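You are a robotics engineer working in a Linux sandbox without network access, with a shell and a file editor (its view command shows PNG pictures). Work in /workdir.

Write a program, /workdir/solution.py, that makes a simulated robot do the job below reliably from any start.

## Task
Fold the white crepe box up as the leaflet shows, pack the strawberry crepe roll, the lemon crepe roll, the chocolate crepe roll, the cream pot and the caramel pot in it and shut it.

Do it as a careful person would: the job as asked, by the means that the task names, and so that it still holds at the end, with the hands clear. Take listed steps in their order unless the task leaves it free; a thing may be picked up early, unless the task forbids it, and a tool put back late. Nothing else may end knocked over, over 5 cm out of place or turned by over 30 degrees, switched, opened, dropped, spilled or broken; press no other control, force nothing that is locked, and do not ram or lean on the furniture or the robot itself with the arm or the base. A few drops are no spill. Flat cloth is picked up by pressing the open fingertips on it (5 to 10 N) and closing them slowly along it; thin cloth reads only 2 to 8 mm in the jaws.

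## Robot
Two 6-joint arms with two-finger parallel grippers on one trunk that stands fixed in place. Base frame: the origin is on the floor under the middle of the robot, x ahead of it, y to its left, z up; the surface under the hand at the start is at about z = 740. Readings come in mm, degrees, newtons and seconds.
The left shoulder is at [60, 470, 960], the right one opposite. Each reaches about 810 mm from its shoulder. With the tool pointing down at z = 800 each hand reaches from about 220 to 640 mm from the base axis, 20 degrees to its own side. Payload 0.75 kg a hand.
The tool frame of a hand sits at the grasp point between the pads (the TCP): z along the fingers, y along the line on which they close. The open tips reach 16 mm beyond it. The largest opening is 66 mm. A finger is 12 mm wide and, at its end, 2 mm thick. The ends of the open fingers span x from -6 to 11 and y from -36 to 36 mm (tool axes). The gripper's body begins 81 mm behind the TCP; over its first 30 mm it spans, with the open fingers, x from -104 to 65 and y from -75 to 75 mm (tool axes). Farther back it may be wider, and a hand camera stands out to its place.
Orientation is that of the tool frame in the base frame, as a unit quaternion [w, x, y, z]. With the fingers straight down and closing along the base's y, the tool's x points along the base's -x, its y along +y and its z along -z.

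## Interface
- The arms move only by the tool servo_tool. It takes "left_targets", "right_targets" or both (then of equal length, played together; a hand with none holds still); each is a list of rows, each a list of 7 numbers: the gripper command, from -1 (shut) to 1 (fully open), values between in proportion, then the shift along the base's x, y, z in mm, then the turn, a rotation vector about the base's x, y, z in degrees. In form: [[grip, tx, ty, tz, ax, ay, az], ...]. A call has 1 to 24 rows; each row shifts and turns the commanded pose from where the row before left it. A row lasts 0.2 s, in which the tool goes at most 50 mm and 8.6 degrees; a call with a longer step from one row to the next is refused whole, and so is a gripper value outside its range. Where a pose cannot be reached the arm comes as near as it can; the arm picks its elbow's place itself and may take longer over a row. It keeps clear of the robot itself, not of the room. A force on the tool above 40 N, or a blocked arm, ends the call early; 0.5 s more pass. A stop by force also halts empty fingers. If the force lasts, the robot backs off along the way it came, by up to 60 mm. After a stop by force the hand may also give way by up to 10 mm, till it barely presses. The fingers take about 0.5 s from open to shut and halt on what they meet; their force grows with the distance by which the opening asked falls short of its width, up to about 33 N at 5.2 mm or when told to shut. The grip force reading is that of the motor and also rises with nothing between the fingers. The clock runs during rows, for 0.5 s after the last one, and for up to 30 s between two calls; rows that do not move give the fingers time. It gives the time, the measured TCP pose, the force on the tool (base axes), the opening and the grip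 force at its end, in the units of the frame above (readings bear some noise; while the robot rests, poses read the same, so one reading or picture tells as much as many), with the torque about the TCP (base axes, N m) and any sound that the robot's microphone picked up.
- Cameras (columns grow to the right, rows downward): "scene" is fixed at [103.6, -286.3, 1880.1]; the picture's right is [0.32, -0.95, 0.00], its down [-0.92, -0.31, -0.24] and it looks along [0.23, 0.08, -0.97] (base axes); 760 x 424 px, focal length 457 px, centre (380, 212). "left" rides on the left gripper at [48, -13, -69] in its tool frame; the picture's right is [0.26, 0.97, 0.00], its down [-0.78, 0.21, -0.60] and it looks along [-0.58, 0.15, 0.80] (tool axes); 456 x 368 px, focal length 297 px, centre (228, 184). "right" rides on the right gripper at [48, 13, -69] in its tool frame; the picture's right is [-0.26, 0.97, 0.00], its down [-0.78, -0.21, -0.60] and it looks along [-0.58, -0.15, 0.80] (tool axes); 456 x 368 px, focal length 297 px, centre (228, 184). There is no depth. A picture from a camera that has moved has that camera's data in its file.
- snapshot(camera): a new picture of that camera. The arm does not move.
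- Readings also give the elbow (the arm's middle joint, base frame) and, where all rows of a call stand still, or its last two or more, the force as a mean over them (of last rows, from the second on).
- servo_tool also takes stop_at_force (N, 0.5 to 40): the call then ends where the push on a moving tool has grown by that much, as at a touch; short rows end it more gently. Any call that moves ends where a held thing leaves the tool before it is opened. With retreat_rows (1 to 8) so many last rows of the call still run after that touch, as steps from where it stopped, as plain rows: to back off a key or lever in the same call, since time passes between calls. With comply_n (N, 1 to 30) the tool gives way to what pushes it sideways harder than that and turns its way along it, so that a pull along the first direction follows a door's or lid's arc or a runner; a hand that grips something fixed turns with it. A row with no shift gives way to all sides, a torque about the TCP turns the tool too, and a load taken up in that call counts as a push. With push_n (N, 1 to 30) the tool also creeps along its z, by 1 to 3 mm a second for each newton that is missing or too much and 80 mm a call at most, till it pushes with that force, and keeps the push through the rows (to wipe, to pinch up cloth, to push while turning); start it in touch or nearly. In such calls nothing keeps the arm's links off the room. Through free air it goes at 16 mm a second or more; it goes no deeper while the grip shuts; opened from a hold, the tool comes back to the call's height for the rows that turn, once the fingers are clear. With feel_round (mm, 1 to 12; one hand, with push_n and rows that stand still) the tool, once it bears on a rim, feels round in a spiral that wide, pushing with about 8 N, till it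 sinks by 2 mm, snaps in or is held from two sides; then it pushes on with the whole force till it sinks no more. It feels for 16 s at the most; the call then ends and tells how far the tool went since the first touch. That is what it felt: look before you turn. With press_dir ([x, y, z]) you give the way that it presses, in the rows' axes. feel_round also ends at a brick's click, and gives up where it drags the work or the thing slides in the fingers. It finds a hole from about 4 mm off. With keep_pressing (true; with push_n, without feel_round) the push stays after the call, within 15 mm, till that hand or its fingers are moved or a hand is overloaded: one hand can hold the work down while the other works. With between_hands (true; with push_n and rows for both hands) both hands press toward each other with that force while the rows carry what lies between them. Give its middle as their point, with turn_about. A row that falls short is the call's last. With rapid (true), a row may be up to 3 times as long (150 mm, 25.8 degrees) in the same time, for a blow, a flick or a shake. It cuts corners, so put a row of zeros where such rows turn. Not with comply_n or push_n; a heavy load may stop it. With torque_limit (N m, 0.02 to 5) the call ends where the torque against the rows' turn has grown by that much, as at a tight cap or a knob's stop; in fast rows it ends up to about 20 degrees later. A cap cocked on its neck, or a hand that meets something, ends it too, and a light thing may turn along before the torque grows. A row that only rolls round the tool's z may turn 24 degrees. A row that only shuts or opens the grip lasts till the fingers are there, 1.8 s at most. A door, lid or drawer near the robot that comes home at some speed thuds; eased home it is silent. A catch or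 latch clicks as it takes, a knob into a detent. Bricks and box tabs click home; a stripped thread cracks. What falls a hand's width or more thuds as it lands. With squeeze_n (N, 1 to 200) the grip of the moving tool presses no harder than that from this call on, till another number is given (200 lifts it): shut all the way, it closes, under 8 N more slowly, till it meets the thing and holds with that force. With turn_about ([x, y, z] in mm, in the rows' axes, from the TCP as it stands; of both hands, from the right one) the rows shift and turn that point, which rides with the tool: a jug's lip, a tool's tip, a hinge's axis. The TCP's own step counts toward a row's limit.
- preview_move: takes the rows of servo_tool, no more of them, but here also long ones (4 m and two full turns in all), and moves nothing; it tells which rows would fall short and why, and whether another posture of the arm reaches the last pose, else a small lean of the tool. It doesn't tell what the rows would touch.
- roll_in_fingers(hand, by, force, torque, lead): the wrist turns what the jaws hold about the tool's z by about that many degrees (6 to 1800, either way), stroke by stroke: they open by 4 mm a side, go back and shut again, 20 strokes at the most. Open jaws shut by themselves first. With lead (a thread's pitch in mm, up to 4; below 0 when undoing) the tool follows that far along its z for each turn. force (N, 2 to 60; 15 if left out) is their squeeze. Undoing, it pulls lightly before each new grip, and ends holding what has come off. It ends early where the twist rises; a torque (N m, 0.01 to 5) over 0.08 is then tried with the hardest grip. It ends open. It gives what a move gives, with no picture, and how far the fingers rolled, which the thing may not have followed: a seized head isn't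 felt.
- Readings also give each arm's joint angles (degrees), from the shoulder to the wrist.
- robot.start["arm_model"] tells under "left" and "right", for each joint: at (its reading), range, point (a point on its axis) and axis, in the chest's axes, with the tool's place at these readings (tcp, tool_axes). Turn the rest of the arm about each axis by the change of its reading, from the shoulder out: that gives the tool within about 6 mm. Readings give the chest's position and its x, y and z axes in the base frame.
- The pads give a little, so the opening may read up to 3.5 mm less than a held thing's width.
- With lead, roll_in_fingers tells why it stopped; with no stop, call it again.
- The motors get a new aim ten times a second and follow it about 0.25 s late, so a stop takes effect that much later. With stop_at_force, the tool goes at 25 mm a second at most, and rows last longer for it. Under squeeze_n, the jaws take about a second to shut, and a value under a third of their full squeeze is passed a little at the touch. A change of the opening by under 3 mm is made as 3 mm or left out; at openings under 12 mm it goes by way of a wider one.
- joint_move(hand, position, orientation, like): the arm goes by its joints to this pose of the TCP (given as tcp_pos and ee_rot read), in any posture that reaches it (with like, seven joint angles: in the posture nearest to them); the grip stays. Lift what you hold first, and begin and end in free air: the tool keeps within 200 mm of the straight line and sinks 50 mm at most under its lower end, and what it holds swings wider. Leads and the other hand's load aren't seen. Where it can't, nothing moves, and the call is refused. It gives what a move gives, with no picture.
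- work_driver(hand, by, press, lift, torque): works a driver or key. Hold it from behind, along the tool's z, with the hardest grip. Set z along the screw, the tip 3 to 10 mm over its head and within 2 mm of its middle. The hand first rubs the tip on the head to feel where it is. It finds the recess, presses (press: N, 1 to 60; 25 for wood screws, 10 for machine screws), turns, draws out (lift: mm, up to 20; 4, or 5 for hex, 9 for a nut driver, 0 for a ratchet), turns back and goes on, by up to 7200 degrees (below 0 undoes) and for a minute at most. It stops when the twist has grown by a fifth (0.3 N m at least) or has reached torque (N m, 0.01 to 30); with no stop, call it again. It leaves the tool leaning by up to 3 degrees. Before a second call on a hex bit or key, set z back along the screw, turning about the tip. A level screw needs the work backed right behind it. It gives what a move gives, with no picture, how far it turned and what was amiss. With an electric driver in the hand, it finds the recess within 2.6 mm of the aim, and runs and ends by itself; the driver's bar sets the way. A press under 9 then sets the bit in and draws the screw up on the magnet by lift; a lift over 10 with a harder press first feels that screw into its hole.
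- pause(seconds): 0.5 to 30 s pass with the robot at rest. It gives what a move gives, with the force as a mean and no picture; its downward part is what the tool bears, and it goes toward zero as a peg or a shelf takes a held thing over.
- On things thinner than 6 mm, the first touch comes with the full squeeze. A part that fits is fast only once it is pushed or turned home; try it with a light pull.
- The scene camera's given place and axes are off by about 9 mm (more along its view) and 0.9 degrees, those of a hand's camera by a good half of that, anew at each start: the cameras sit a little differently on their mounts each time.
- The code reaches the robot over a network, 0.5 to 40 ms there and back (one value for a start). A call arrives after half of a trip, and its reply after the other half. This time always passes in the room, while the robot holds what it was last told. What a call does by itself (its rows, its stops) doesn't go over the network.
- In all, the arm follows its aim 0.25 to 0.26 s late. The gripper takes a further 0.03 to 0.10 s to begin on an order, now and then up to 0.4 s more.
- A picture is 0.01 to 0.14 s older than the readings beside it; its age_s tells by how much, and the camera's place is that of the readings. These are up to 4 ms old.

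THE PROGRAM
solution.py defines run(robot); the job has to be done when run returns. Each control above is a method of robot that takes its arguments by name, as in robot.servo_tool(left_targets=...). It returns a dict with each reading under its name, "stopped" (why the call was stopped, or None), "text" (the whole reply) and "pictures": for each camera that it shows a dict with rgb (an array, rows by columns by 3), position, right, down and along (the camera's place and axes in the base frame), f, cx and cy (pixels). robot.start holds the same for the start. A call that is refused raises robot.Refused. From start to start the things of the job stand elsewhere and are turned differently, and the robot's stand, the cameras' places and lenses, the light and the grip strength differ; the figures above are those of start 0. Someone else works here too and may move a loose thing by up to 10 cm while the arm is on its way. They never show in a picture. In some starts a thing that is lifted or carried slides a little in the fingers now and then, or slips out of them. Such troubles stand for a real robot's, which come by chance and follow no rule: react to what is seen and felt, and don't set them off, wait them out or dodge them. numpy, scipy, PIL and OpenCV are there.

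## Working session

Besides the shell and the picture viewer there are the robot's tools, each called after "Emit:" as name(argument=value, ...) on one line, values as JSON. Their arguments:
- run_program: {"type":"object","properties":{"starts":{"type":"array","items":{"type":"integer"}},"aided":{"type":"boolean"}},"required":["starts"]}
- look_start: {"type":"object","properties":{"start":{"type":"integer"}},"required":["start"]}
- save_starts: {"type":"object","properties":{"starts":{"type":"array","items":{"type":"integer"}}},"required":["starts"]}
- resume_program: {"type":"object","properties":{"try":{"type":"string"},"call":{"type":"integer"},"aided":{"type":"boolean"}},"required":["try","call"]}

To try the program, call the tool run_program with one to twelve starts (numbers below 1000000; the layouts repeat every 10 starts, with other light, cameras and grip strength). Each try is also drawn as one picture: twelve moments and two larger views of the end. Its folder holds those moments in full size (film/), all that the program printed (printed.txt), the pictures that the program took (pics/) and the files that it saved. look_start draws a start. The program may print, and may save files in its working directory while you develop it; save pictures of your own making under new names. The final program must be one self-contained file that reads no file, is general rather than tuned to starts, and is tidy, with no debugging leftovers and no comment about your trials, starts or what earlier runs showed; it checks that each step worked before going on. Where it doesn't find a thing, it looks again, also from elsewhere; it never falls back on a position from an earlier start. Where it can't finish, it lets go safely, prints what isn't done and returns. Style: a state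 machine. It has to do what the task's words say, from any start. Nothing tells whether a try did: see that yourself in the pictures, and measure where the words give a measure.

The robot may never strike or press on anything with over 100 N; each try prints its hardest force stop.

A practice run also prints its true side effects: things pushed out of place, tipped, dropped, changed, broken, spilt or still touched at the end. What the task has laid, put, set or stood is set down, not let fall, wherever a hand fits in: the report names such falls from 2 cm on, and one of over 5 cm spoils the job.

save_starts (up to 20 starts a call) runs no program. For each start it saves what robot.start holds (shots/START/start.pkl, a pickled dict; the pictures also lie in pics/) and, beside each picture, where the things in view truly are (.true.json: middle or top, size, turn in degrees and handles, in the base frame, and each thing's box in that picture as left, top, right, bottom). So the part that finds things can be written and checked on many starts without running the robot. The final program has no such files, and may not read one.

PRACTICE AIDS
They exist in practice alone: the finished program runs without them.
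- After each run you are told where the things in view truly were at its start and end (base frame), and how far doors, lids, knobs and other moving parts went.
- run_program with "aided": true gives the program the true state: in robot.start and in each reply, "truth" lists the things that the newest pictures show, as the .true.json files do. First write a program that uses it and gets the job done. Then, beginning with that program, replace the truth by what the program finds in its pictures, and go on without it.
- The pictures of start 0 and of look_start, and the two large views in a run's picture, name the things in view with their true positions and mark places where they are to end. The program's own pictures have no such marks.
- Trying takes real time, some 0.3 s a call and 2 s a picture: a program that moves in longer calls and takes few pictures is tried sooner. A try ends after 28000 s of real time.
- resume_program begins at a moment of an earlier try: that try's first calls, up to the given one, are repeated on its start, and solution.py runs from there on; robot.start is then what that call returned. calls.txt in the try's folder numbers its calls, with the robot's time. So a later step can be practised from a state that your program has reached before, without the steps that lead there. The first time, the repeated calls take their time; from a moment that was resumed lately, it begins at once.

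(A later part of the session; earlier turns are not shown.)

```bash
cd /workdir; cat src/c_box.py src/d_sight.py
```

```text
# --------------------------------------------------------------------------------------- box

CARD = 3.2          # thickness of the card
NEAR, FAR = -1, 1   # the box's two sides, as the robot sees them


def both_halves(half):
    return half + [(-x, y) for x, y in reversed(half)]


class Panel:
    """One flat part of the blank.  The blank's x runs across it, its y toward the front wall."""

    def __init__(self, parent, hinge, outward, outline):
        self.parent = parent
        self.hinge, self.outward = vec(*hinge, 0), vec(*outward, 0)
        self.outline = np.array([(x, y, 0) for x, y in outline], float)
        self.solid = Solid([p + EZ * z for p in self.outline for z in (-CARD / 2, CARD / 2)])


def make_panels():
    panels = {
        'base': Panel(None, (0, 0), (0, 0), both_halves([(101.6, -106.5), (101.6, 106.5)])),
        'front': Panel('base', (0, 106.5), (0, 1), both_halves([(102.7, 106.5), (102.7, 159.7)])),
        'rim': Panel('front', (0, 159.7), (0, 1), both_halves([(98.2, 159.7), (98.2, 166.3)])),
        'inner': Panel('rim', (0, 166.3), (0, 1), both_halves(
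            [(98, 166.3), (95.7, 216.6), (72.5, 216.6), (72.5, 219.7), (39.5, 219.7), (39.5, 216.6)])),
        'back': Panel('base', (0, -106.5), (0, -1), both_halves([(101.3, -106.5), (101.3, -159.8)])),
        'lid': Panel('back', (0, -159.8), (0, -1), both_halves([(97.2, -159.8), (97.2, -362.6)])),
        'flap': Panel('lid', (0, -362.6), (0, -1), both_halves([(92, -362.6), (80.5, -407)]))}
    ear = [(104.3, 103.1), (152.7, 103.1), (152.7, 142), (142.5, 162.2), (104.3, 162.2)]
    wing = [(97.2, 165.3), (105.6, 168), (112.2, 172), (119.8, 180), (125.6, 188), (132.4, 200),
            (140.6, 217), (140.6, 338), (97.2, 355.5)]
    for s in (NEAR, FAR):
        panels['side', s] = Panel('base', (101.6 * s, 0), (s, 0), [
            (x * s, y) for x, y in ((101.6, -103.1), (154.5, -103.1), (154.5, 103.1), (101.6, 103.1))])
        for name, end in (('front ear', 1), ('back ear', -1)):
            panels[name, s] = Panel(('side', s), (128.5 * s, 103.1 * end), (0, end),
                                    [(x * s, y * end) for x, y in ear])
        panels['wing', s] = Panel('lid', (97.2 * s, -260), (s, 0), [(x * s, -y) for x, y in wing])
    return panels


PANELS = make_panels()
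NAMES = list(PANELS)
INDEX = {name: i for i, name in enumerate(NAMES)}
WIDTH = {'side': 52.9, 'wing': 43.4, 'flap': 44.4, 'inner': 50.3}


def lineage(name):
    return [] if name is None else [name] + lineage(PANELS[name].parent)


# CARRIES[i, j]: turning panel i about its hinge moves panel j.
CARRIES = np.array([[a in lineage(b) for b in NAMES] for a in NAMES])


def cut_edges(step=5.0):
    """Points along the card's cut edges: panel, place, outward normal and gap to the next panel."""
    lines = []
    for name, panel in PANELS.items():
        middle = panel.outline.mean(0)
        for a, b in zip(panel.outline, np.roll(panel.outline, -1, 0)):
            normal = unit(np.cross(b - a, EZ))
            lines.append((name, a, b, normal * np.sign(normal @ (a - middle))))
    for s in (NEAR, FAR):
        for y, normal in ((97.5, EY), (101.7, -EY)):
            lines.append(('base', vec(38 * s, y, 0), vec(74 * s, y, 0), normal))
    found = []
    for name, a, b, normal in lines:
        count = int(norm(b - a) / step)
        for p in (a + (b - a) * (i + .5) / count for i in range(count)):
            if all(panel.solid.distance(p + normal * .5) > 0
                   for other, panel in PANELS.items() if other != name):
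                found.append((INDEX[name], p, normal))
    return [np.array(column) for column in zip(*found)]


EDGE_PANEL, EDGE_POINT, EDGE_NORMAL = cut_edges()
Hinge = namedtuple('Hinge', 'origin out up axis')
Hinge.__doc__ = """A crease: its middle, and its panel's direction and inner face's normal."""


class Box:
    """Where the box stands and how far each of its creases is folded."""

    def __init__(self, x=0.0, y=0.0, yaw=0.0):
        self.pose = vec(x, y, TABLE + CARD / 2, 0, 0, yaw)     # place, tilts about x and y, yaw
        self.angles = np.zeros(len(NAMES))

    def __getitem__(self, name):
        return self.angles[INDEX[name]]

    def __setitem__(self, name, angle):
        self.angles[INDEX[name]] = angle

    def folded(self, angles):
        """A copy with some creases at other angles."""
        box = Box()
        box.pose, box.angles = self.pose.copy(), self.angles.copy()
        for name, angle in angles.items():
            box[name] = angle
        return box

    @property
    def axes(self):
        return turn([*self.pose[3:5], 0]) @ turn(self.pose[5] * EZ)

    def frames(self):
        """For each panel the (shift, rotation) that takes the flat blank's points to their places."""
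        frames = {'base': (self.pose[:3].copy(), self.axes)}
        for name, panel in PANELS.items():
            if panel.parent:
                shift, R = frames[panel.parent]
                own = R @ turn(np.cross(panel.outward, EZ) * self[name])
                frames[name] = (shift + (R - own) @ panel.hinge, own)
        return frames

    def point(self, name, x, y, z=0.0):
        """Where a point of the flat blank is, z over the middle of this panel's card."""
        shift, R = self.frames()[name]
        return shift + R @ vec(x, y, z)

    def at(self, x, y, height=0.0):
        """A place in the base's axes, at a height over the table."""
        return self.point('base', x, y, height - CARD / 2)

    def hinge(self, name, angle=None):
        shift, R = (self if angle is None else self.folded({name: angle})).frames()[name]
        out, up = R @ PANELS[name].outward, R[:, 2]
        return Hinge(shift + R @ PANELS[name].hinge, out, up, np.cross(out, up))

    def lip(self, name, angle):
        """The middle of the outer face's free edge, with the panel folded this far."""
        hinge = self.hinge(name, angle)
        return hinge.origin + hinge.out * WIDTH[name[0] if type(name) is tuple else name] - hinge.up * CARD / 2

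    def solids(self):
        return [(PANELS[name].solid, *frame) for name, frame in self.frames().items()]

    def edges(self, eye):
        """The outline of the faces that are turned to the eye: points, normals and directions."""
        shifts, turns = (np.array(a)[EDGE_PANEL] for a in zip(*self.frames().values()))
        points = shifts + np.einsum('nij,nj->ni', turns, EDGE_POINT)
        normals, faces = np.einsum('nij,nj->ni', turns, EDGE_NORMAL), turns[:, :, 2]
        toward = np.sign(np.sum((eye - points) * faces, 1))[:, None]
        return points + faces * toward * CARD / 2, normals, np.cross(normals, faces)
# ------------------------------------------------------------------------------------- sight

def sample(image, places):
    """The image's values at an array of (column, row) places."""
    flat = places.reshape(-1, places.shape[-2], 2).astype(np.float32)
    values = cv2.remap(image, flat[..., 0], flat[..., 1], cv2.INTER_LINEAR, borderMode=cv2.BORDER_REPLICATE)
    return values.reshape(places.shape[:-1] + image.shape[2:])


def hidden(solids, eye, points, margin=0.0):
    """Which points the solids hide from the eye."""
    covered = np.zeros(len(points), bool)
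    for solid, origin, axes in solids:
        covered |= solid.hides((eye - origin) @ axes, (points - origin) @ axes, margin)
    return covered


class View:
    """One picture, with what is known of its camera's pose."""

    def __init__(self, robot, camera, scene_error):
        self.rgb, self.focal, self.centre, place, axes = robot.picture(camera)
        self.light = np.log(self.rgb.astype(np.float32).mean(2) + 25)
        self.size = vec(*self.light.shape[::-1])
        self.arm = next((arm for arm in robot.arms if arm.name == camera), None)
        self.blocks = [part for arm in robot.arms for part in arm.solids()]
        self.slack = np.zeros(6)        # what is left of the camera's error in this picture alone
        if self.arm:
            self.read = self.arm.read.copy()
            p, R = self.arm.chain(self.read)[:2]
            self.given, self.error = (R.T @ (place - p), R.T @ axes), self.arm.mount
            self.fingers = [(FINGER, EY * s * self.arm.opening / 2, np.diag([1., s, 1])) for s in (1, -1)]
            self.blocks = [part for arm in robot.arms if arm is not self.arm for part in arm.solids()]
        else:
            self.given, self.error = (place, axes), scene_error
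        self.update()

    def update(self):
        """Work out the camera's pose, and how each unknown moves it: as (values, points, axes, slides)."""
        place, axes = self.given[0] + self.error[:3], turn(self.error[3:]) @ self.given[1]
        self.motions, R = [], np.eye(3)
        slides = np.arange(6) < 3
        if self.arm:
            p, R, points, directions = self.arm.chain(self.read + self.arm.offset)
            place, axes = p + R @ place, R @ axes
            self.motions.append((self.arm.offset, points, directions, np.zeros(6, bool)))
            self.own = [(solid, p + R @ origin, R @ turned) for solid, origin, turned in self.fingers]
        self.eye, self.axes = place + self.slack[:3], turn(self.slack[3:]) @ axes
        self.motions += [(values, np.tile(self.eye, (6, 1)), np.vstack([frame.T, frame.T]), slides)
                         for values, frame in ((self.error, R), (self.slack, np.eye(3)))]

    def project(self, points):
        local = (points - self.eye) @ self.axes
        return local[..., :2] / np.maximum(local[..., 2:], 5) * self.focal + self.centre

    def ground(self, pixels, height):
        """The points at a height that these pixels show."""
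        rays = np.concatenate([(pixels - self.centre) / self.focal, np.ones_like(pixels[..., :1])], -1) @ self.axes.T
        return self.eye + rays * (height - self.eye[2]) / rays[..., 2:]

    def sees(self, points, border=4):
        """Which points lie in the picture and are not behind the robot."""
        pixels = self.project(points)
        seen = ((points - self.eye) @ self.axes[:, 2] > 25) & np.all(
            (pixels > border) & (pixels < self.size - 1 - border), 1)
        which = np.nonzero(seen)[0]
        covered = hidden(self.blocks, self.eye, points[which], 8)
        if self.arm:
            covered |= hidden(self.own, self.eye, points[which], 3)
        seen[which[covered]] = False
        return seen

    def outline(self, box, panels=None, border=4):
        """The box's edge points that this view should show: indices, points, pixels, outward normals."""
        points, normals, tangents = box.edges(self.eye)
        which = np.arange(len(points)) if panels is None else np.nonzero(panels[EDGE_PANEL])[0]
        which = which[self.sees(points[which], border)]
        near = points[which] + (self.eye - points[which]) * 1e-3
        which = which[~hidden(box.solids(), self.eye, near)]
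        pixels = self.project(points[which])
        along = self.project(points[which] + tangents[which]) - pixels
        across = along[:, ::-1] * vec(1, -1) / (np.linalg.norm(along, axis=1, keepdims=True) + 1e-9)
        across *= np.sign(np.sum((self.project(points[which] + normals[which]) - pixels) * across, 1))[:, None]
        return which, points[which], pixels, across

    def steps(self, pixels, across, offsets):
        """How much darker it gets outward, at these offsets from each pixel."""
        places = pixels[:, None] + across[:, None] * offsets[:, None]
        return sample(self.light, places - across[:, None]) - sample(self.light, places + across[:, None])

    def match(self, box, span, panels=None):
        """Look for the box's edges within span pixels: indices, found pixels and normals."""
        which, _, pixels, across = self.outline(box, panels)
        if not len(which):
            return which, pixels, across
        offsets = np.arange(-span, span + .1, .25)
        steps = self.steps(pixels, across, offsets)
        best = (np.minimum(steps, .25 + .2 * steps) * (1 - .4 * (offsets / span) ** 2)).argmax(1)
        good = (steps[np.arange(len(best)), best] > .07) & (best > 0) & (best < len(offsets) - 1)
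        return which[good], (pixels + across * offsets[best, None])[good], across[good]

    def support(self, box, panels=None, span=1.0):
        """For each edge point in view, how well the picture bears it out (0 to 1)."""
        _, _, pixels, across = self.outline(box, panels)
        if not len(pixels):
            return np.zeros(0)
        return np.clip(self.steps(pixels, across, np.linspace(-span, span, 5)).max(1) / .15, 0, 1)


def box_motions(box):
    """How the box's pose and its creases move its points, as in View.motions."""
    frames = box.frames()
    hinges = [(shift + R @ PANELS[name].hinge, R @ np.cross(PANELS[name].outward, EZ))
              for name, (shift, R) in ((name, frames[name]) for name in NAMES)]
    return [(box.pose, np.tile(box.pose[:3], (6, 1)), np.vstack([np.eye(3)] * 2), np.arange(6) < 3),
            (box.angles, *map(np.array, zip(*hinges)), np.zeros(len(NAMES), bool))]


def fit(views, box, unknowns, spans=(8, 5, 3, 2.5), panels=None):
    """Adjust the unknowns, each (array, expected values, spreads), till the box's edges fit the views.

    Gives the spread that is left in each unknown."""
    ends = np.cumsum([len(values) for values, _, _ in unknowns])
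    columns = {id(values): slice(end - len(values), end) for (values, _, _), end in zip(unknowns, ends)}
    expected = np.concatenate([np.broadcast_to(mean, len(values)) for values, mean, _ in unknowns])
    firmness = np.concatenate([np.broadcast_to(spread, len(values)) for values, _, spread in unknowns]) ** -2.0
    for span in spans:
        matches = [view.match(box, span if view.arm else max(2, span / 2), panels) for view in views]
        for _ in range(3):
            normal = np.diag(firmness)
            slope = firmness * (np.concatenate([values for values, _, _ in unknowns]) - expected)
            own_motions = box_motions(box)
            for view, (which, found, across) in zip(views, matches):
                points = box.edges(view.eye)[0][which]
                local = (points - view.eye) @ view.axes
                misses = np.sum((view.project(points) - found) * across, 1)
                pull = np.column_stack([across, -np.sum(across * local[:, :2], 1) / local[:, 2]])
                pull = pull * view.focal / local[:, 2:] @ view.axes.T
                rates = np.zeros((len(which), ends[-1]))
                for sign, motions in ((-1, view.motions), (1, own_motions)):
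                    for values, origins, axes, slides in motions:
                        if id(values) in columns:
                            spin = np.cross(points, pull) @ axes.T - pull @ np.cross(axes, origins).T
                            rate = np.where(slides, pull @ axes.T, np.radians(spin))
                            if values is box.angles:
                                rate *= CARRIES[:, EDGE_PANEL[which]].T
                            rates[:, columns[id(values)]] = sign * rate
                weights = .5 / (1 + (misses / max(.7, span / 4)) ** 2)
                normal += rates.T @ (rates * weights[:, None])
                slope += rates.T @ (misses * weights)
            step = np.linalg.solve(normal, slope)
            for values, _, _ in unknowns:
                values -= step[columns[id(values)]]
            for view in views:
                view.update()
    spreads = np.sqrt(np.diag(np.linalg.inv(normal)))
    return [spreads[columns[id(values)]] for values, _, _ in unknowns]


def gradients(image, blur):
    smooth = cv2.GaussianBlur(image, (0, 0), blur)
    return np.dstack([cv2.Sobel(smooth, cv2.CV_32F, 1, 0), cv2.Sobel(smooth, cv2.CV_32F, 0, 1)]) / 8


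def search(view, box, yaws, xs, ys):
    """The best of these yaws and places for the box as it is folded, and how well it fits (0 to 1)."""
    slopes = gradients(view.light, 1.3)
    best = (-1.0, None)
    places = np.array([(x, y, 0) for x in xs for y in ys]) - box.pose[:3] * vec(1, 1, 0)
    for yaw in yaws:
        trial = box.folded({})
        trial.pose[5] = yaw
        points, normals, _ = trial.edges(view.eye)
        keep = np.nonzero(~hidden(trial.solids(), view.eye, points + (view.eye - points) * 1e-3))[0][::4]
        points, normals = points[keep], normals[keep]
        across = view.project(points + normals) - view.project(points)
        across /= np.linalg.norm(across, axis=1, keepdims=True) + 1e-9
        pixels = view.project(points + places[:, None])
        inside = np.all((pixels > 1) & (pixels < view.size - 2), -1)
        scores = np.mean(np.clip(-np.sum(sample(slopes, pixels) * across, -1) / .06, -.3, 1) * inside, 1)
        if scores.max() > best[0]:
            trial.pose[:3] += places[scores.argmax()]
            best = (scores.max(), trial)
    return best[1], best[0]


def align(view, box):
    """Turn a hand's view, by its slack, till the box's edges roughly fit."""
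    slopes = gradients(view.light, 2.5)
    shifts = np.array([(a, b) for a in range(-45, 46, 3) for b in range(-45, 46, 3)], float)
    start, best = view.axes.copy(), (-np.inf, view.slack[3:].copy())
    for roll in np.arange(-6, 6.1, 1.5):
        view.slack[3:] = start[:, 2] * roll
        view.update()
        _, _, pixels, across = view.outline(box, border=-30)
        if len(pixels) < 10:
            continue
        places = pixels + shifts[:, None]
        inside = np.all((places > 1) & (places < view.size - 2), -1)
        scores = np.sum(np.clip(-np.sum(sample(slopes, places) * across, -1), -.02, .06) * inside, 1)
        scores *= 1 - .1 * np.sum(shifts ** 2, 1) / 45 ** 2
        if scores.max() > best[0]:
            du, dv = np.degrees(shifts[scores.argmax()] / view.focal) * .85
            best = (scores.max(), start @ vec(dv, -du, roll))
    view.slack[3:] = best[1]
    view.update()
```

```bash
cd /workdir; cat src/e_goods.py src/f_cell.py
```

```text
# ------------------------------------------------------------------------------------- goods

TALL = 21.0         # the height of rolls and pots


class Item:
    """A roll or a pot: its size, its colour (ranges of hue, saturation and value) and where it lies."""

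    def __init__(self, name, length, width, hues, saturations, values=(.25, 9)):
        self.name, self.length, self.width = name, length, width
        self.colour = (hues, saturations, values)
        self.round = length == width
        self.place, self.yaw = None, 0.0

    def spine(self, place, yaw):
        """Points along its middle; it reaches half its width from them."""
        reach = (self.length - self.width) / 2
        return place + np.linspace(-reach, reach, 5)[:, None] * vec(cos(yaw), sin(yaw), 0)

    def template(self, yaw, step):
        """Weights that answer to its shape on a chart: positive on it and negative round it."""
        ticks = np.arange(-(count := int((self.length / 2 + 16) / step)), count + 1) * step
        x, y = np.meshgrid(ticks, ticks, indexing='ij')
        along, across = np.abs(x * cos(yaw) + y * sin(yaw)), y * cos(yaw) - x * sin(yaw)
        outside = np.hypot(np.maximum(along - (self.length - self.width) / 2, 0), across) - self.width / 2 - 2
        body = np.clip(-outside / 8, 0, 1)
        ring = np.clip(1 - np.abs(outside - 7) / 7, 0, 1)
        return (body / body.sum()).astype(np.float32), (ring / ring.sum()).astype(np.float32)


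def make_items():
    return [Item('strawberry crepe roll', 120, 32, (-20, 13), (.3, 1)),
            Item('lemon crepe roll', 120, 32, (41, 65), (.42, 1)),
            Item('chocolate crepe roll', 120, 32, (10, 33), (.25, 1), (.2, 1.15)),
            Item('cream pot', 43, 43, (195, 260), (.14, 1)),
            Item('caramel pot', 43, 43, (20, 39), (.62, 1), (.7, 9))]


PASTRY = ((24, 46), (.25, .72), (.55, 9))       # the colour of a roll's bare ends


class Chart:
    """A picture redrawn as a map of a level plane, its colours taken relative to the background's."""

    def __init__(self, view, middle, half, step):
        self.step = step
        x, y = np.meshgrid(*(np.arange(-size, size + 1, step) for size in half), indexing='ij')
        self.points = middle + np.dstack([x, y, np.zeros_like(x)])
        self.seen = view.sees(self.points.reshape(-1, 3), 1).reshape(x.shape)
        rgb = sample(cv2.GaussianBlur(view.rgb.astype(np.float32), (0, 0), 1.5 if view.arm else .5), view.project(self.points))
        self.rgb = rgb / (np.median(rgb[self.seen], 0) + 1 if self.seen.any() else np.float32(255))
        self.hsv = cv2.cvtColor(self.rgb, cv2.COLOR_RGB2HSV)
        self.hsv[..., 0] = (self.hsv[..., 0] + 60) % 360 - 60

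    def coloured(self, colour):
        low, high = np.transpose(colour)
        return np.all((self.hsv >= low) & (self.hsv <= high), -1) & self.seen

    def at(self, image, points):
        """The values, at these points, of an image that is laid out like the chart."""
        return sample(image.astype(np.float32), ((points - self.points[0, 0]) / self.step)[None, :, 1::-1])[0]

    def find(self, item):
        """Where the item lies, as (place, yaw), or None if it isn't on the chart."""
        own = self.coloured(item.colour)
        whole = own if item.round else own | self.coloured(PASTRY)
        whole = cv2.morphologyEx(whole.astype(np.float32), cv2.MORPH_CLOSE, np.ones((int(12 / self.step) | 1,) * 2))
        own, whole = own.astype(np.float32), whole + .3 * ~self.seen

        def best(yaw):
            body, ring = item.template(yaw, self.step)
            share = cv2.filter2D(own, -1, body, borderType=cv2.BORDER_CONSTANT)
            scores = cv2.filter2D(whole.astype(np.float32), -1, body - ring) * np.minimum(share / .3, 1)
            return scores.max(), yaw, np.unravel_index(scores.argmax(), scores.shape)

        score, yaw, cell = max(map(best, [0] if item.round else range(0, 180, 12)))
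        if not item.round:
            score, yaw, cell = max(map(best, range(yaw - 8, yaw + 9, 2)))
        self.score = score
        return (self.points[cell].copy(), float(yaw)) if score > .42 else None

    def bare(self, seeds):
        """Where bare table is: the smooth grey stretches that these points lie on."""
        rough = np.linalg.norm(gradients(np.log(self.hsv[..., 2] + .15), 1.2), axis=2) / self.step
        plain = (rough < .0065) & (self.hsv[..., 1] < .14) & (self.hsv[..., 2] > .42) & (self.hsv[..., 2] < 1.7) & self.seen
        plain = cv2.morphologyEx(plain.astype(np.uint8), cv2.MORPH_OPEN, np.ones((7, 7)))
        labels = cv2.connectedComponents(plain)[1]
        cells = np.round((seeds - self.points[0, 0])[:, :2] / self.step).astype(int).clip(0, np.array(plain.shape) - 1)
        return np.isin(labels, labels[tuple(cells.T)]) & (labels > 0)
# ---------------------------------------------------------------------------- the work place

STILL = 0.01        # the spread of something that is taken as known


def leaning(arm, away, outward, closing):
    """Tool axes with the hand leaning away from the robot and out to its own side."""
    lean = vec(np.tan(np.radians(away)), np.tan(np.radians(outward)) * arm.side, 1)
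    return tool_axes(-lean, closing)


class Cell:
    """The robot with what it knows of the box, and the moves that all steps share."""

    def __init__(self, link):
        self.robot = Robot(link)
        self.box = Box(400, 0)
        self.scene_error = np.zeros(6)

    @property
    def left(self):
        return self.robot.left

    @property
    def right(self):
        return self.robot.right

    def view(self, camera):
        return View(self.robot, getattr(camera, 'name', camera), self.scene_error)

    def park(self, *arms):
        """Take the hands up and out of the scene camera's view."""
        self.robot.swing({arm: Way(vec(250, 600 * arm.side, 1020), turn(34 * arm.side * EZ) @ DOWN, OPEN)
                          for arm in arms or self.robot.arms})

    def find_blank(self):
        view = self.view('scene')
        self.box, score = search(view, Box(400, 0), range(-90, 270, 3), np.arange(270, 600, 8), np.arange(-260, 260, 8))
        fit([view], self.box, [(self.box.pose, self.box.pose.copy(), vec(20, 20, STILL, STILL, STILL, 5))])
        if view.support(self.box).mean() < .6:
            raise Trouble('the flat box is not to be seen')
        return view

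    def calibrate(self, scene):
        """Learn the joints' and cameras' errors from pictures of the flat blank."""
        box, views = self.box, [scene]

        def adjust(spans):
            unknowns = [(box.pose, vec(0, 0, TABLE + CARD / 2, 0, 0, 0), vec(1e4, 1e4, STILL, STILL, STILL, 1e4)),
                        (self.scene_error, 0, vec(9, 9, 12, .8, .8, .8))]
            for arm in self.robot.arms:
                unknowns += [(arm.offset, 0, vec(1.2, .6, .6, 2.5, 2, 2.5)), (arm.mount, 0, vec(6, 6, 6, .45, .45, .45))]
            fit(views, box, unknowns + [(view.slack, 0, vec(.7, .7, .7, .15, .15, .15)) for view in views[1:]], spans)

        poses = ((400, 200, 930, 0, 0, 0), (400, 170, 880, 0, 0, 73), (330, 200, 850, 0, 45, 0), (450, 150, 850, -20, 25, 0),
                 (480, 250, 860, -40, 10, -90), (400, 250, 880, 0, 0, -90), (330, 250, 860, 40, 10, -90))
        for x, y, z, away, outward, roll in poses:
            self.robot.swing({arm: Way(vec(x, y * arm.side, z), leaning(arm, away, outward, turn(EZ * roll * arm.side) @ EY))
                              for arm in self.robot.arms})
            self.robot.wait(.5)
            before = [arm.offset.copy() for arm in self.robot.arms]
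            for arm in self.robot.arms:
                view = self.view(arm)
                align(view, box)
                fit([view], box, [(view.slack, 0, vec(10, 10, 10, 3, 3, 3))], (12, 8, 5, 3))
                support = view.support(box)
                if len(support) > 25 and support.mean() > .75:
                    views.append(view)
                    adjust((4, 3))
            for arm, offset in zip(self.robot.arms, before):
                arm.aim = arm.aim + arm.offset - offset
        return views

    def scan(self, views, name, angles):
        """Set a crease to the one of these angles that the views bear out best."""
        panels = CARRIES[INDEX[name]]
        scores = [sum(np.sum(view.support(self.box.folded({name: angle}), panels) - .45) for view in views)
                  for angle in angles]
        self.box[name] = angles[int(np.argmax(scores))]

    def look(self, *cameras, **options):
        return self.update([self.view(camera) for camera in cameras], **options)

    def update(self, views, unsure=None, shift=5.0):
        """Bring the box up to date.  unsure gives the range of each crease whose angle is not known."""
        box, unsure = self.box, unsure or {}
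        spreads = np.where(np.abs(box.angles) > 1, 1.0 if views[0].arm else STILL, STILL)
        pose = (box.pose, box.pose.copy(), vec(shift, shift, STILL, STILL, STILL, shift / 3))
        slack = [(view.slack, 0, vec(.4, .4, .4, .1, .1, .1)) for view in views]
        sure = ~CARRIES[[INDEX[name] for name in unsure]].any(0)
        fit(views, box, [pose] + slack, (20, 10, 5), sure)
        for name, (low, high) in unsure.items():
            self.scan(views, name, np.arange(low, high + .1, 1.5))
            spreads[INDEX[name]] = 10
        self.doubt = fit(views, box, [pose, (box.angles, box.angles.copy(), spreads)] + slack, (6, 4, 2.5))[1]
        return views

    def rise(self, *arms, by=60, grip=None):
        self.robot.move({arm: Way(arm.aimed().p + EZ * by, arm.aimed().R, grip) for arm in arms})

    def drag(self, goal):
        """Slide the box to a pose, with a fingertip of each hand pressing on it."""
        robot, start = self.robot, self.box.pose.copy()
        spots = {self.left: [(x, 104.5, 57.5) for x in (0, -50, 50)] if self.box['front'] > 80 else
                 [(x, y, CARD) for y in (30, 65, -10) for x in (0, -45, 45)],
                 self.right: [(x, y, CARD) for y in (-260, -210, -310) for x in (0, 50, -50)]}

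        def at(arm, spot, t, height, push=None):
            box = self.box.folded({})
            box.pose = start + (goal - start) * t
            return way(box.at(*spot[:2], spot[2] + height), leaning(arm, -5, 20, EY), grip=0, push=push)

        def unease(arm, spot):
            ends = [at(arm, spot, t, height) for t in (0, 1) for height in (0, 90)]
            joints = [arm.reach(end) for end in ends]
            if any(q is None for q in joints):
                return np.inf
            return max(0, 45 - min(q[2] for q in joints)) + max(0, 310 - ends[0].p[0]) / 2

        spots = {arm: min(choices, key=lambda spot: unease(arm, spot)) for arm, choices in spots.items()}
        ways = lambda *args: {arm: at(arm, spot, *args) for arm, spot in spots.items()}
        robot.swing(ways(0, 90))
        self.look(self.left, shift=8)
        start = self.box.pose.copy()
        robot.move(ways(0, 12))
        robot.settle(*spots, within=1.5)
        robot.move(ways(0, -2, -8 * EZ), speed=5)
        path = [ways(t, -2) for t in np.linspace(0, 1, 6)]
        pushes = {arm: 1.5 * unit(path[-1][arm].p - path[0][arm].p + 1e-6) - 8 * EZ for arm in spots}
        robot.move({arm: [step[arm]._replace(push=pushes[arm]) for step in path[1:]] for arm in spots}, speed=8)
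        for _ in range(3):
            misses = {arm: (path[-1][arm].p - arm.pose().p) * vec(1, 1, 0) for arm in spots}
            self.note(self.left, [], 'drag %s' % np.round(list(misses.values()))[:, :2].ravel())
            if max(map(norm, misses.values())) < 5:
                break
            robot.move({arm: Way(arm.aimed().p + .8 * misses[arm], arm.aimed().R, push=pushes[arm]) for arm in spots}, speed=4)
        miss = np.mean([path[-1][arm].p - arm.pose().p for arm in spots], 0)
        robot.move({arm: Way(arm.pose().p + EZ * 4, arm.aimed().R) for arm in spots}, speed=4)
        self.rise(*spots, by=90, grip=OPEN)
        self.box.pose = goal - np.r_[miss[:2], 0, 0, 0, 0]
        self.look(*spots, shift=10)

    def let_go(self):
        """Open the hands and draw them back from wherever they are."""
        for arm in self.robot.arms:
            p, R = arm.pose()[:2]
            try:
                self.robot.move({arm: Way(p + EZ, R, min(OPEN, arm.opening + 16))}, hold=3, squeeze_n=200)
                if p[2] < TABLE + 200:
                    self.robot.move({arm: Way(p - 60 * R[:, 2], R)}, speed=12)
                    self.robot.move({arm: Way(p - 60 * R[:, 2] + 70 * EZ, R)})
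            except Trouble:
                self.robot.play({arm: [(arm.aim + vec(0, -12, 0, 0, 0, 0), arm.grip, ZERO)]})

    def find_box(self):
        """Look from above for the box, which may have been moved."""
        self.park()
        view = self.view('scene')
        x, y, yaw = self.box.pose[[0, 1, 5]]
        offsets = np.arange(-18, 19) * 7
        self.box = search(view, self.box, yaw + np.arange(-45, 46, 3), x + offsets, y + offsets)[0]
        self.update([view], shift=8)
        return view

    def note(self, arm, name, tag):
        pass
```

```bash
cd /workdir; cat src/g_fold.py
```

```text
# ----------------------------------------------------------------------------------- folding

def lasting(bend):
    """The fold that a fresh crease keeps after it has been bent this far."""
    return max(0.0, .58 * (bend - 15.5))


def spring(bend, kept=0.0):
    """The moment, in N mm, with which a wall's crease resists at this bend."""
    return 6 * max(0.0, bend - max(kept, lasting(bend)))


LANE = 45.0         # how far beyond the box's middle the front wall is worked on
FRONT = ['front', 'rim', 'inner', ('side', NEAR), ('front ear', NEAR), ('front ear', FAR)]


class Folder(Packer):
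    """The ways of folding one crease."""

    def flip_for(self, arm, ways):
        """Which finger (+1 or -1) to use so that the arm reaches ways(finger) with the least wrist roll."""
        rolls = {}
        for flip in (1, -1):
            joints = [arm.reach(target) for target in ways(flip)]
            if all(q is not None for q in joints):
                rolls[flip] = max(abs(q[5]) for q in joints)
        if not rolls:
            raise Trouble('the box is out of reach')
        return min(rolls, key=rolls.get)

    def bear_down(self, arm, target, most=32):
        """Land on a Way and press on it as hard as the force limit allows.  Gives its height error."""
        self.robot.move({arm: target._replace(push=-13 * EZ)}, speed=2.5)
        more = np.sqrt(max(0, most ** 2 - norm(arm.force[:2]) ** 2)) - arm.force[2]
        self.robot.move({arm: [target._replace(push=-np.clip(13 + share * more, 13, 30) * EZ) for share in (.5, 1)]})
        return arm.pose().p[2] - target.p[2]

    def pinch(self, arm, name, along, squeeze=16):
        """Raise a low panel: one fingertip holds its crease down, the other takes its edge round."""
        robot, start = self.robot, self.box[name]
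        flat = self.box.hinge(name, 0)
        span, rise = np.array([flat.out, flat.up]) @ (self.box.lip(name, start) - flat.origin)
        foot, top = -min(10.0, OPEN - 5 - span), CARD / 2 - 1
        wide, hover, push = span - foot + 5, np.clip(.45 * (rise + CARD / 2), 1.1, 6), -23 * EZ - 2 * flat.out
        tilt, low = atan2(CARD - hover, wide), hover < 2.5
        roll = 50

        def at(flip, lean, opening=wide, height=0.0, grip=None, push=None):
            flat = self.box.hinge(name, 0)
            place = flat.origin + flat.axis * along + flat.out * foot + flat.up * (top + height)
            axes = turn(flat.axis * (lean - tilt)) @ tool_axes(-flat.up, flat.out * flip)
            return way(place, axes, finger_tip(-flip, opening), opening if grip is None else grip, push)

        def close(lean, opening, **options):
            """Shut the fingers on the edge.  Gives their opening and where the inner one has come to stand."""
            robot.move({arm: at(flip, lean, opening, grip=span - 2, push=push)}, speed=1.3, hold=4, **options)
            self.note(arm, name, 'squeezed %.1f %.1f' % (arm.place(finger_tip(-flip, arm.opening))[2], arm.place(finger_tip(flip, arm.opening))[2]))
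            if arm.opening < span - 1:
                raise Slipped('the fingers have missed the edge')
            return arm.opening, (arm.place(finger_tip(-flip, arm.opening)) - self.box.hinge(name, 0).origin) @ flat.out

        def rolled(lean, share=1.0):
            inset = max(0, held + 1 - span)
            opening = held - inset * (1 - cos(lean)) - inset * sin(lean) * (rise + inset * sin(lean) / 2) / span
            return at(flip, lean, opening, grip=opening - np.interp(lean, (12, 30), (6, 3)), push=push * share)

        flip = self.flip_for(arm, lambda flip: [at(flip, 0), at(flip, roll), at(flip, 0, height=90)])
        above = lambda: at(flip, 0, height=70 + rise / 2)
        if norm(arm.aimed().p - above().p) > 30:
            robot.swing({arm: above()})
            self.look(arm, shift=3)
        robot.move({arm: at(flip, 0, height=9)}, speed=15)
        robot.settle(arm)
        if low:
            # Rock the hand from one fingertip to the other, to feel the tilt at which both are down.
            robot.move({arm: at(flip, 2.5, push=-18 * EZ)}, speed=2.5)
            inner = arm.place(finger_tip(-flip, wide))[2]
            robot.move({arm: at(flip, -2.5, height=2, push=-18 * EZ)}, spin=2)
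            tilt = min(4.5, atan2(inner - arm.place(finger_tip(flip, wide))[2] - hover, wide))
            robot.move({arm: at(flip, 0, height=3)})
        top += self.bear_down(arm, at(flip, 0), 29)
        self.note(arm, name, 'landed %.1f %.1f' % (arm.place(finger_tip(-flip, wide))[2], arm.place(finger_tip(flip, wide))[2]))
        lean = 0
        try:
            held, foot = close(0, wide - 5, squeeze_n=12 if low else squeeze)
            if low:
                # Let the outer fingertip down onto the table beside the edge, to grip as far down as can be.
                robot.move({arm: at(flip, -2, held, .8, held - 1, -20 * EZ)}, hold=2)
                held, foot = close(-1, held, squeeze_n=squeeze)
            for leans in ((2, 4, 6, 8, 10, 12), (14, 17, 20, 24), np.linspace(28, roll, 6)):
                robot.move({arm: [rolled(step) for step in leans]}, holding=True)
                lean = leans[-1]
                self.note(arm, name, 'rolled %d' % lean)
                if lean < 20 and arm.opening < arm.grip + 1:
                    raise Slipped('the edge has slipped')
            back = max(0, lasting(start + roll) - start)
            robot.move({arm: [rolled(step, .5) for step in np.linspace(roll, back, 8)[1:]]}, holding=True)
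            lean, self.box[name] = back, lasting(start * 1.4 + roll)
        except Slipped:
            lean = min(lean, 20)
        robot.move({arm: at(flip, lean, arm.opening, 3, arm.grip)})
        robot.move({arm: at(flip, lean, arm.opening, 6, wide)}, hold=1, squeeze_n=200)
        robot.move({arm: [at(flip, lean / 2, height=14), above()]}, speed=18)
        self.look(arm, unsure={name: (max(0, start - 6), self.box[name] + 12)})

    def crease(self, arm, name, along, bend, seconds):
        """Take a raised panel by its faces, bend it well over and hold it there."""
        robot, start = self.robot, self.box[name]
        press = -EZ * (.6 if name == 'inner' else 1)
        depth = min(self.box.lip(name, start)[2] - TABLE - 2, self.box.lip(name, 90)[2] - TABLE - 22)

        def at(flip, angle, height=0.0, wide=0.0, grip=None, push=None):
            flat = self.box.hinge(name, 0)
            axes = turn(flat.axis * max(0, angle - 90)) @ tool_axes(-flat.up, flat.out * flip)
            edge = self.box.lip(name, angle) + flat.axis * along + flat.up * height
            slant = min(angle, 90)
            opening = (depth * cos(slant) + CARD) / sin(slant)
            return way(edge, axes, finger_tip(flip, opening) - EZ * depth, opening + wide if grip is None else grip, push)

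        flip = self.flip_for(arm, lambda flip: [at(flip, start), at(flip, bend), at(flip, start, 90)])
        robot.swing({arm: at(flip, start, 85, 16)})
        self.look(arm, shift=3)
        robot.move({arm: at(flip, start, 25, 16)}, speed=15)
        robot.settle(arm)
        robot.move({arm: at(flip, start, 1, 16)}, speed=6)
        half = max(start, 45)
        robot.move({arm: [at(flip, angle, 0, -7, push=8 * press) for angle in np.linspace(start, half, 5)]}, squeeze_n=18)
        robot.move({arm: [at(flip, angle, 0, -7, push=8 * press) for angle in np.linspace(half, 90, 9)]}, hold=1, squeeze_n=200)
        self.note(arm, name, 'closed')
        over = np.linspace(90, bend, 13)
        robot.move({arm: [at(flip, angle, grip=0, push=np.interp(angle, (90, bend), (8, 15)) * press) for angle in over[1:]]})
        self.note(arm, name, 'bent')
        for span in seconds:
            robot.wait(span)
        self.note(arm, name, 'held')
        robot.move({arm: [at(flip, angle, grip=0, push=5 * press) for angle in over[-2::-1]]})
        robot.move({arm: at(flip, 90, grip=36)}, hold=2)
        robot.move({arm: at(flip, 90, 80, grip=36)})
        self.box[name] = lasting(bend) + 10
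        self.look(arm, unsure={name: (start, 105)})

    def hem(self, arm, name, along, bend, seconds=0):
        """Fold a raised panel nearly flat: one fingertip holds the card inside it, the other finger closes over it."""
        robot, start = self.robot, self.box[name]
        flat = self.box.hinge(name, 0)
        plane = np.array([flat.out, flat.up])
        lip = lambda angle: plane @ (self.box.lip(name, angle) - flat.origin)
        inset = min(OPEN - 5 - lip(start)[0], max(18, (4 - lip(bend) @ vec(cos(50), sin(50))) / cos(50)))
        foot = vec(-inset, CARD / 2 - 1)
        bend = next(angle for angle in np.arange(bend, 90, -1) if (lip(angle) - foot) @ vec(cos(50), sin(50)) > 3)

        def at(flip, angle, height=0.0, wide=0.0, push=None):
            flat = self.box.hinge(name, 0)
            lean = np.interp(angle, (max(start, 60), 140), (0, 50))
            closing, rising = vec(cos(lean), sin(lean)), vec(-sin(lean), cos(lean))
            face = lip(angle) - np.linspace(0, 40, 41)[:, None] * vec(cos(angle), sin(angle)) - foot
            opening = max(face[face @ rising >= 0] @ closing)
            axes = turn(flat.axis * lean) @ tool_axes(-flat.up, flat.out * flip)
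            place = flat.origin + flat.axis * along + flat.out * foot[0] + flat.up * (foot[1] + height)
            opening = min(OPEN, opening + wide)
            return way(place, axes, finger_tip(-flip, opening), opening, push)

        flip = self.flip_for(arm, lambda flip: [at(flip, start), at(flip, bend), at(flip, start, 90)])
        robot.swing({arm: at(flip, start, 100, 12)})
        self.look(arm, shift=3)
        robot.move({arm: at(flip, start, 9, 12)}, speed=15)
        robot.settle(arm)
        robot.move({arm: at(flip, start, 0, 12, -13 * EZ)}, speed=2.5)
        self.note(arm, name, 'landed inset %d bend %d' % (inset, bend))
        robot.move({arm: [at(flip, angle, 0, -2.5, -16 * EZ) for angle in np.arange(start, bend, 4)]}, squeeze_n=20)
        robot.move({arm: at(flip, bend, 0, -3, -16 * EZ)}, hold=3)
        self.note(arm, name, 'flat')
        if seconds:
            robot.wait(seconds)
        robot.move({arm: [at(flip, angle, 0, 2, -8 * EZ) for angle in np.linspace(bend, 75, 12)]}, squeeze_n=200)
        robot.move({arm: [at(flip, 75, 4, 12), at(flip, 75, 100, 12)]}, speed=18)
        self.box[name] = lasting(bend) + 5
        self.look(arm, unsure={name: (start, 115)})

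    def fold_ears(self, side, bend=160):
        """Take both ears of a side wall by their faces and bend each well in, while the other holds the box."""
        robot, ears = self.robot, {self.left: ('front ear', side), self.right: ('back ear', side)}
        starts, tilt = {arm: self.box[name] for arm, name in ears.items()}, 15 if side == NEAR else 2

        def at(arm, angle, height=0.0, grip=None):
            box = self.box.folded({('side', side): min(self.box['side', side], np.interp(angle, (0, 30), (105, 90)))})
            hinge, rise = box.hinge(ears[arm], angle), box.hinge(('side', side)).out
            axes = tool_axes(hinge.out * sin(tilt) - rise * cos(tilt), side * np.cross(hinge.out, rise))
            return way(hinge.origin + hinge.out * 45 + rise * (8 + height), axes, grip=grip)

        robot.swing({arm: at(arm, starts[arm], 65, 40) for arm in ears})
        self.look(*ears, shift=3)
        robot.move({arm: at(arm, starts[arm]) for arm in ears}, speed=15)
        robot.settle(*ears)
        robot.move({arm: at(arm, starts[arm], grip=0) for arm in ears}, hold=3, squeeze_n=200)
        for arm, name in ears.items():
            robot.move({arm: [at(arm, angle) for angle in np.linspace(starts[arm], bend, 21)[1:]]}, spin=8, hold=4)
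            self.note(arm, name, 'bent')
            robot.move({arm: [at(arm, angle) for angle in np.linspace(bend, 86, 11)[1:]]}, spin=8)
            self.box[name] = lasting(bend)
        robot.move({arm: at(arm, 86, grip=30) for arm in ears}, hold=2)
        robot.move({arm: at(arm, 86, 65) for arm in ears}, speed=18)
        self.look(*ears, unsure={name: (55, 100) for name in ears.values()})

    def hold_base(self):
        """Pin the base down with the right hand's fingertips.  Gives the Way that keeps it so."""
        arm, up = self.right, self.box.axes
        axes = up @ leaning(arm, 0, 33, EY)
        at = lambda height: way(self.box.at(LANE, -20, CARD + height), axes, grip=0)
        self.robot.swing({arm: at(90)})
        self.robot.move({arm: at(9)}, speed=15)
        self.robot.settle(arm)
        self.bear_down(arm, at(-1))
        arm.aim, arm.sense = arm.read + arm.offset, np.zeros(6)
        return arm.aimed()

    def roll_front(self):
        """Stand the front wall up against the ears, and fold the inner wall down over them into its slots."""
        robot, box, arm = self.robot, self.box, self.left
        outward = box.axes[:, 1]

        def along(angle):
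            return outward * cos(angle) + EZ * sin(angle)

        def lower_tip(place, lean, opening=OPEN, grip=OPEN, push=ZERO):
            return way(place, tool_axes(-along(90 - lean), outward), finger_tip(1, opening), grip, push)

        def on_wall(angle, radius, proud):
            return box.at(LANE, 106.5, CARD / 2) + along(angle) * radius + along(angle - 90) * proud

        def play(path, **options):
            braces = [hold._replace(push=-27 * EZ - .7 * outward * (step.push @ outward)) for step in path]
            robot.move({arm: path, self.right: braces}, **options)

        hold = self.hold_base()
        robot.swing({arm: lower_tip(on_wall(box['front'], 72, 6) + along(45) * 85, 45)})
        self.look(arm, shift=3)
        if box['front'] < 22:
            start = box['front']
            robot.move({arm: lower_tip(on_wall(start, 70, -7), 45)}, speed=15)
            robot.settle(arm)
            play([lower_tip(on_wall(start, radius, 1), 45, push=-3 * EZ) for radius in (66, 57)], speed=3)
            self.note(arm, FRONT, 'under')
            lift = lambda angle, kept: lower_tip(on_wall(angle, 55.5, .3), 45, push=along(angle + 115) * spring(angle, kept) / 50)
            play([lift(angle, 0) for angle in np.arange(start + 5, 76, 5)])
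            self.note(arm, FRONT, 'lifted')
            play([lift(angle, 34) for angle in np.arange(69, 38, -6)] + [lower_tip(on_wall(30, 72, 6), 50)], speed=8)
            box['front'] = 34
            self.look(arm, unsure={'front': (0, 50)})
            if box['front'] < 22:
                raise Trouble('the front wall has not come up')
        kept = box['front']
        play([lower_tip(on_wall(kept, radius, 7), 52) for radius in (68, 43)], speed=8)
        robot.settle(arm)
        self.note(arm, FRONT, 'in')
        press = lambda angle: along(angle + 95) * spring(angle, kept) / 44
        play([lower_tip(on_wall(angle, 43, 1.6), np.interp(angle, (50, 90), (52, 42)), push=press(angle))
              for angle in np.linspace(kept, 90, 16)[1:]])
        self.note(arm, FRONT, 'up')
        box['front'] = 90
        self.hold = hold
        self.note(self.right, [], 'holder')

    def fork(self):
        """Straddle the front wall and draw the inner wall down over the ears, where it hooks."""
        robot, box, arm, hold = self.robot, self.box, self.left, self.hold
        outward = box.axes[:, 1]
        start = box['rim'] + box['inner']

        def at(total, slack=0.0, down=7.0):
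            rim = np.interp(total, (start, 135, 180), (box['rim'], 10, 58))
            inner = box.folded({'front': 90, 'rim': rim, 'inner': total - rim}).point('inner', LANE, 166.3 + 40, -CARD / 2)
            outer = box.at(LANE, 106.5 + CARD / 2, min(45, inner[2] - TABLE))
            opening, closing = min(OPEN, norm(outer - inner) + slack), unit(outer - inner)
            push = -outward * np.interp(total, (start, 100, 120), (4, 1.5, 0)) - EZ * np.interp(total, (start, 110), (1, down))
            return way(outer, tool_axes(-EZ + closing * closing[2], closing), finger_tip(1, opening), opening, push)

        def play(path, **options):
            braces = [hold._replace(push=-22 * EZ - .7 * outward * (step.push @ outward)) for step in path]
            robot.move({arm: path, self.right: braces}, **options)

        play([at(start, 14)], speed=4)
        for a, b in ((start, 120), (120, 150), (150, 175)):
            play([at(total) for total in np.linspace(a, b, 9)], speed=4, spin=3)
            self.note(arm, FRONT, 'fork %d' % b)
        play([at(180, down=2)._replace(grip=0)], hold=4, squeeze_n=4)
        self.note(arm, FRONT, 'shut')
        box['front'], box['rim'], box['inner'] = 90, 58, 121

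    def seat_tabs(self):
        """Press on the rim, while the left hand holds the walls together, till the tabs click into their slots."""
        robot, box, arm = self.robot, self.box, self.right
        axes = box.axes @ leaning(arm, -30, 35, -EX)
        at = lambda shift, height: way(box.at(-60, 106 + shift, 59 + height), axes, grip=0)
        self.rise(arm, by=60)
        robot.move({arm: [at(-70, 45), at(0, 14)]}, speed=20)
        self.look(arm, shift=3)
        for shift in (0, 2, -2):
            robot.move({arm: at(shift, 8)}, speed=15)
            robot.settle(arm)
            self.bear_down(arm, at(shift, -2), most=33)
            robot.wait(4)
            self.note(arm, FRONT, 'pressed %.1f' % self.left.opening)
            robot.set_grip(self.left, 15, 4)
            robot.wait(2)
            self.note(arm, FRONT, 'loose %.1f' % self.left.opening)
            if robot.clicks >= 2:
                break
            robot.move({arm: at(shift, 6)})
            robot.set_grip(self.left, 0, 8, squeeze_n=4)
        robot.set_grip(self.left, 40, 4, squeeze_n=200)
        self.rise(*robot.arms, by=80)
        box['rim'], box['inner'] = 81, 98
```

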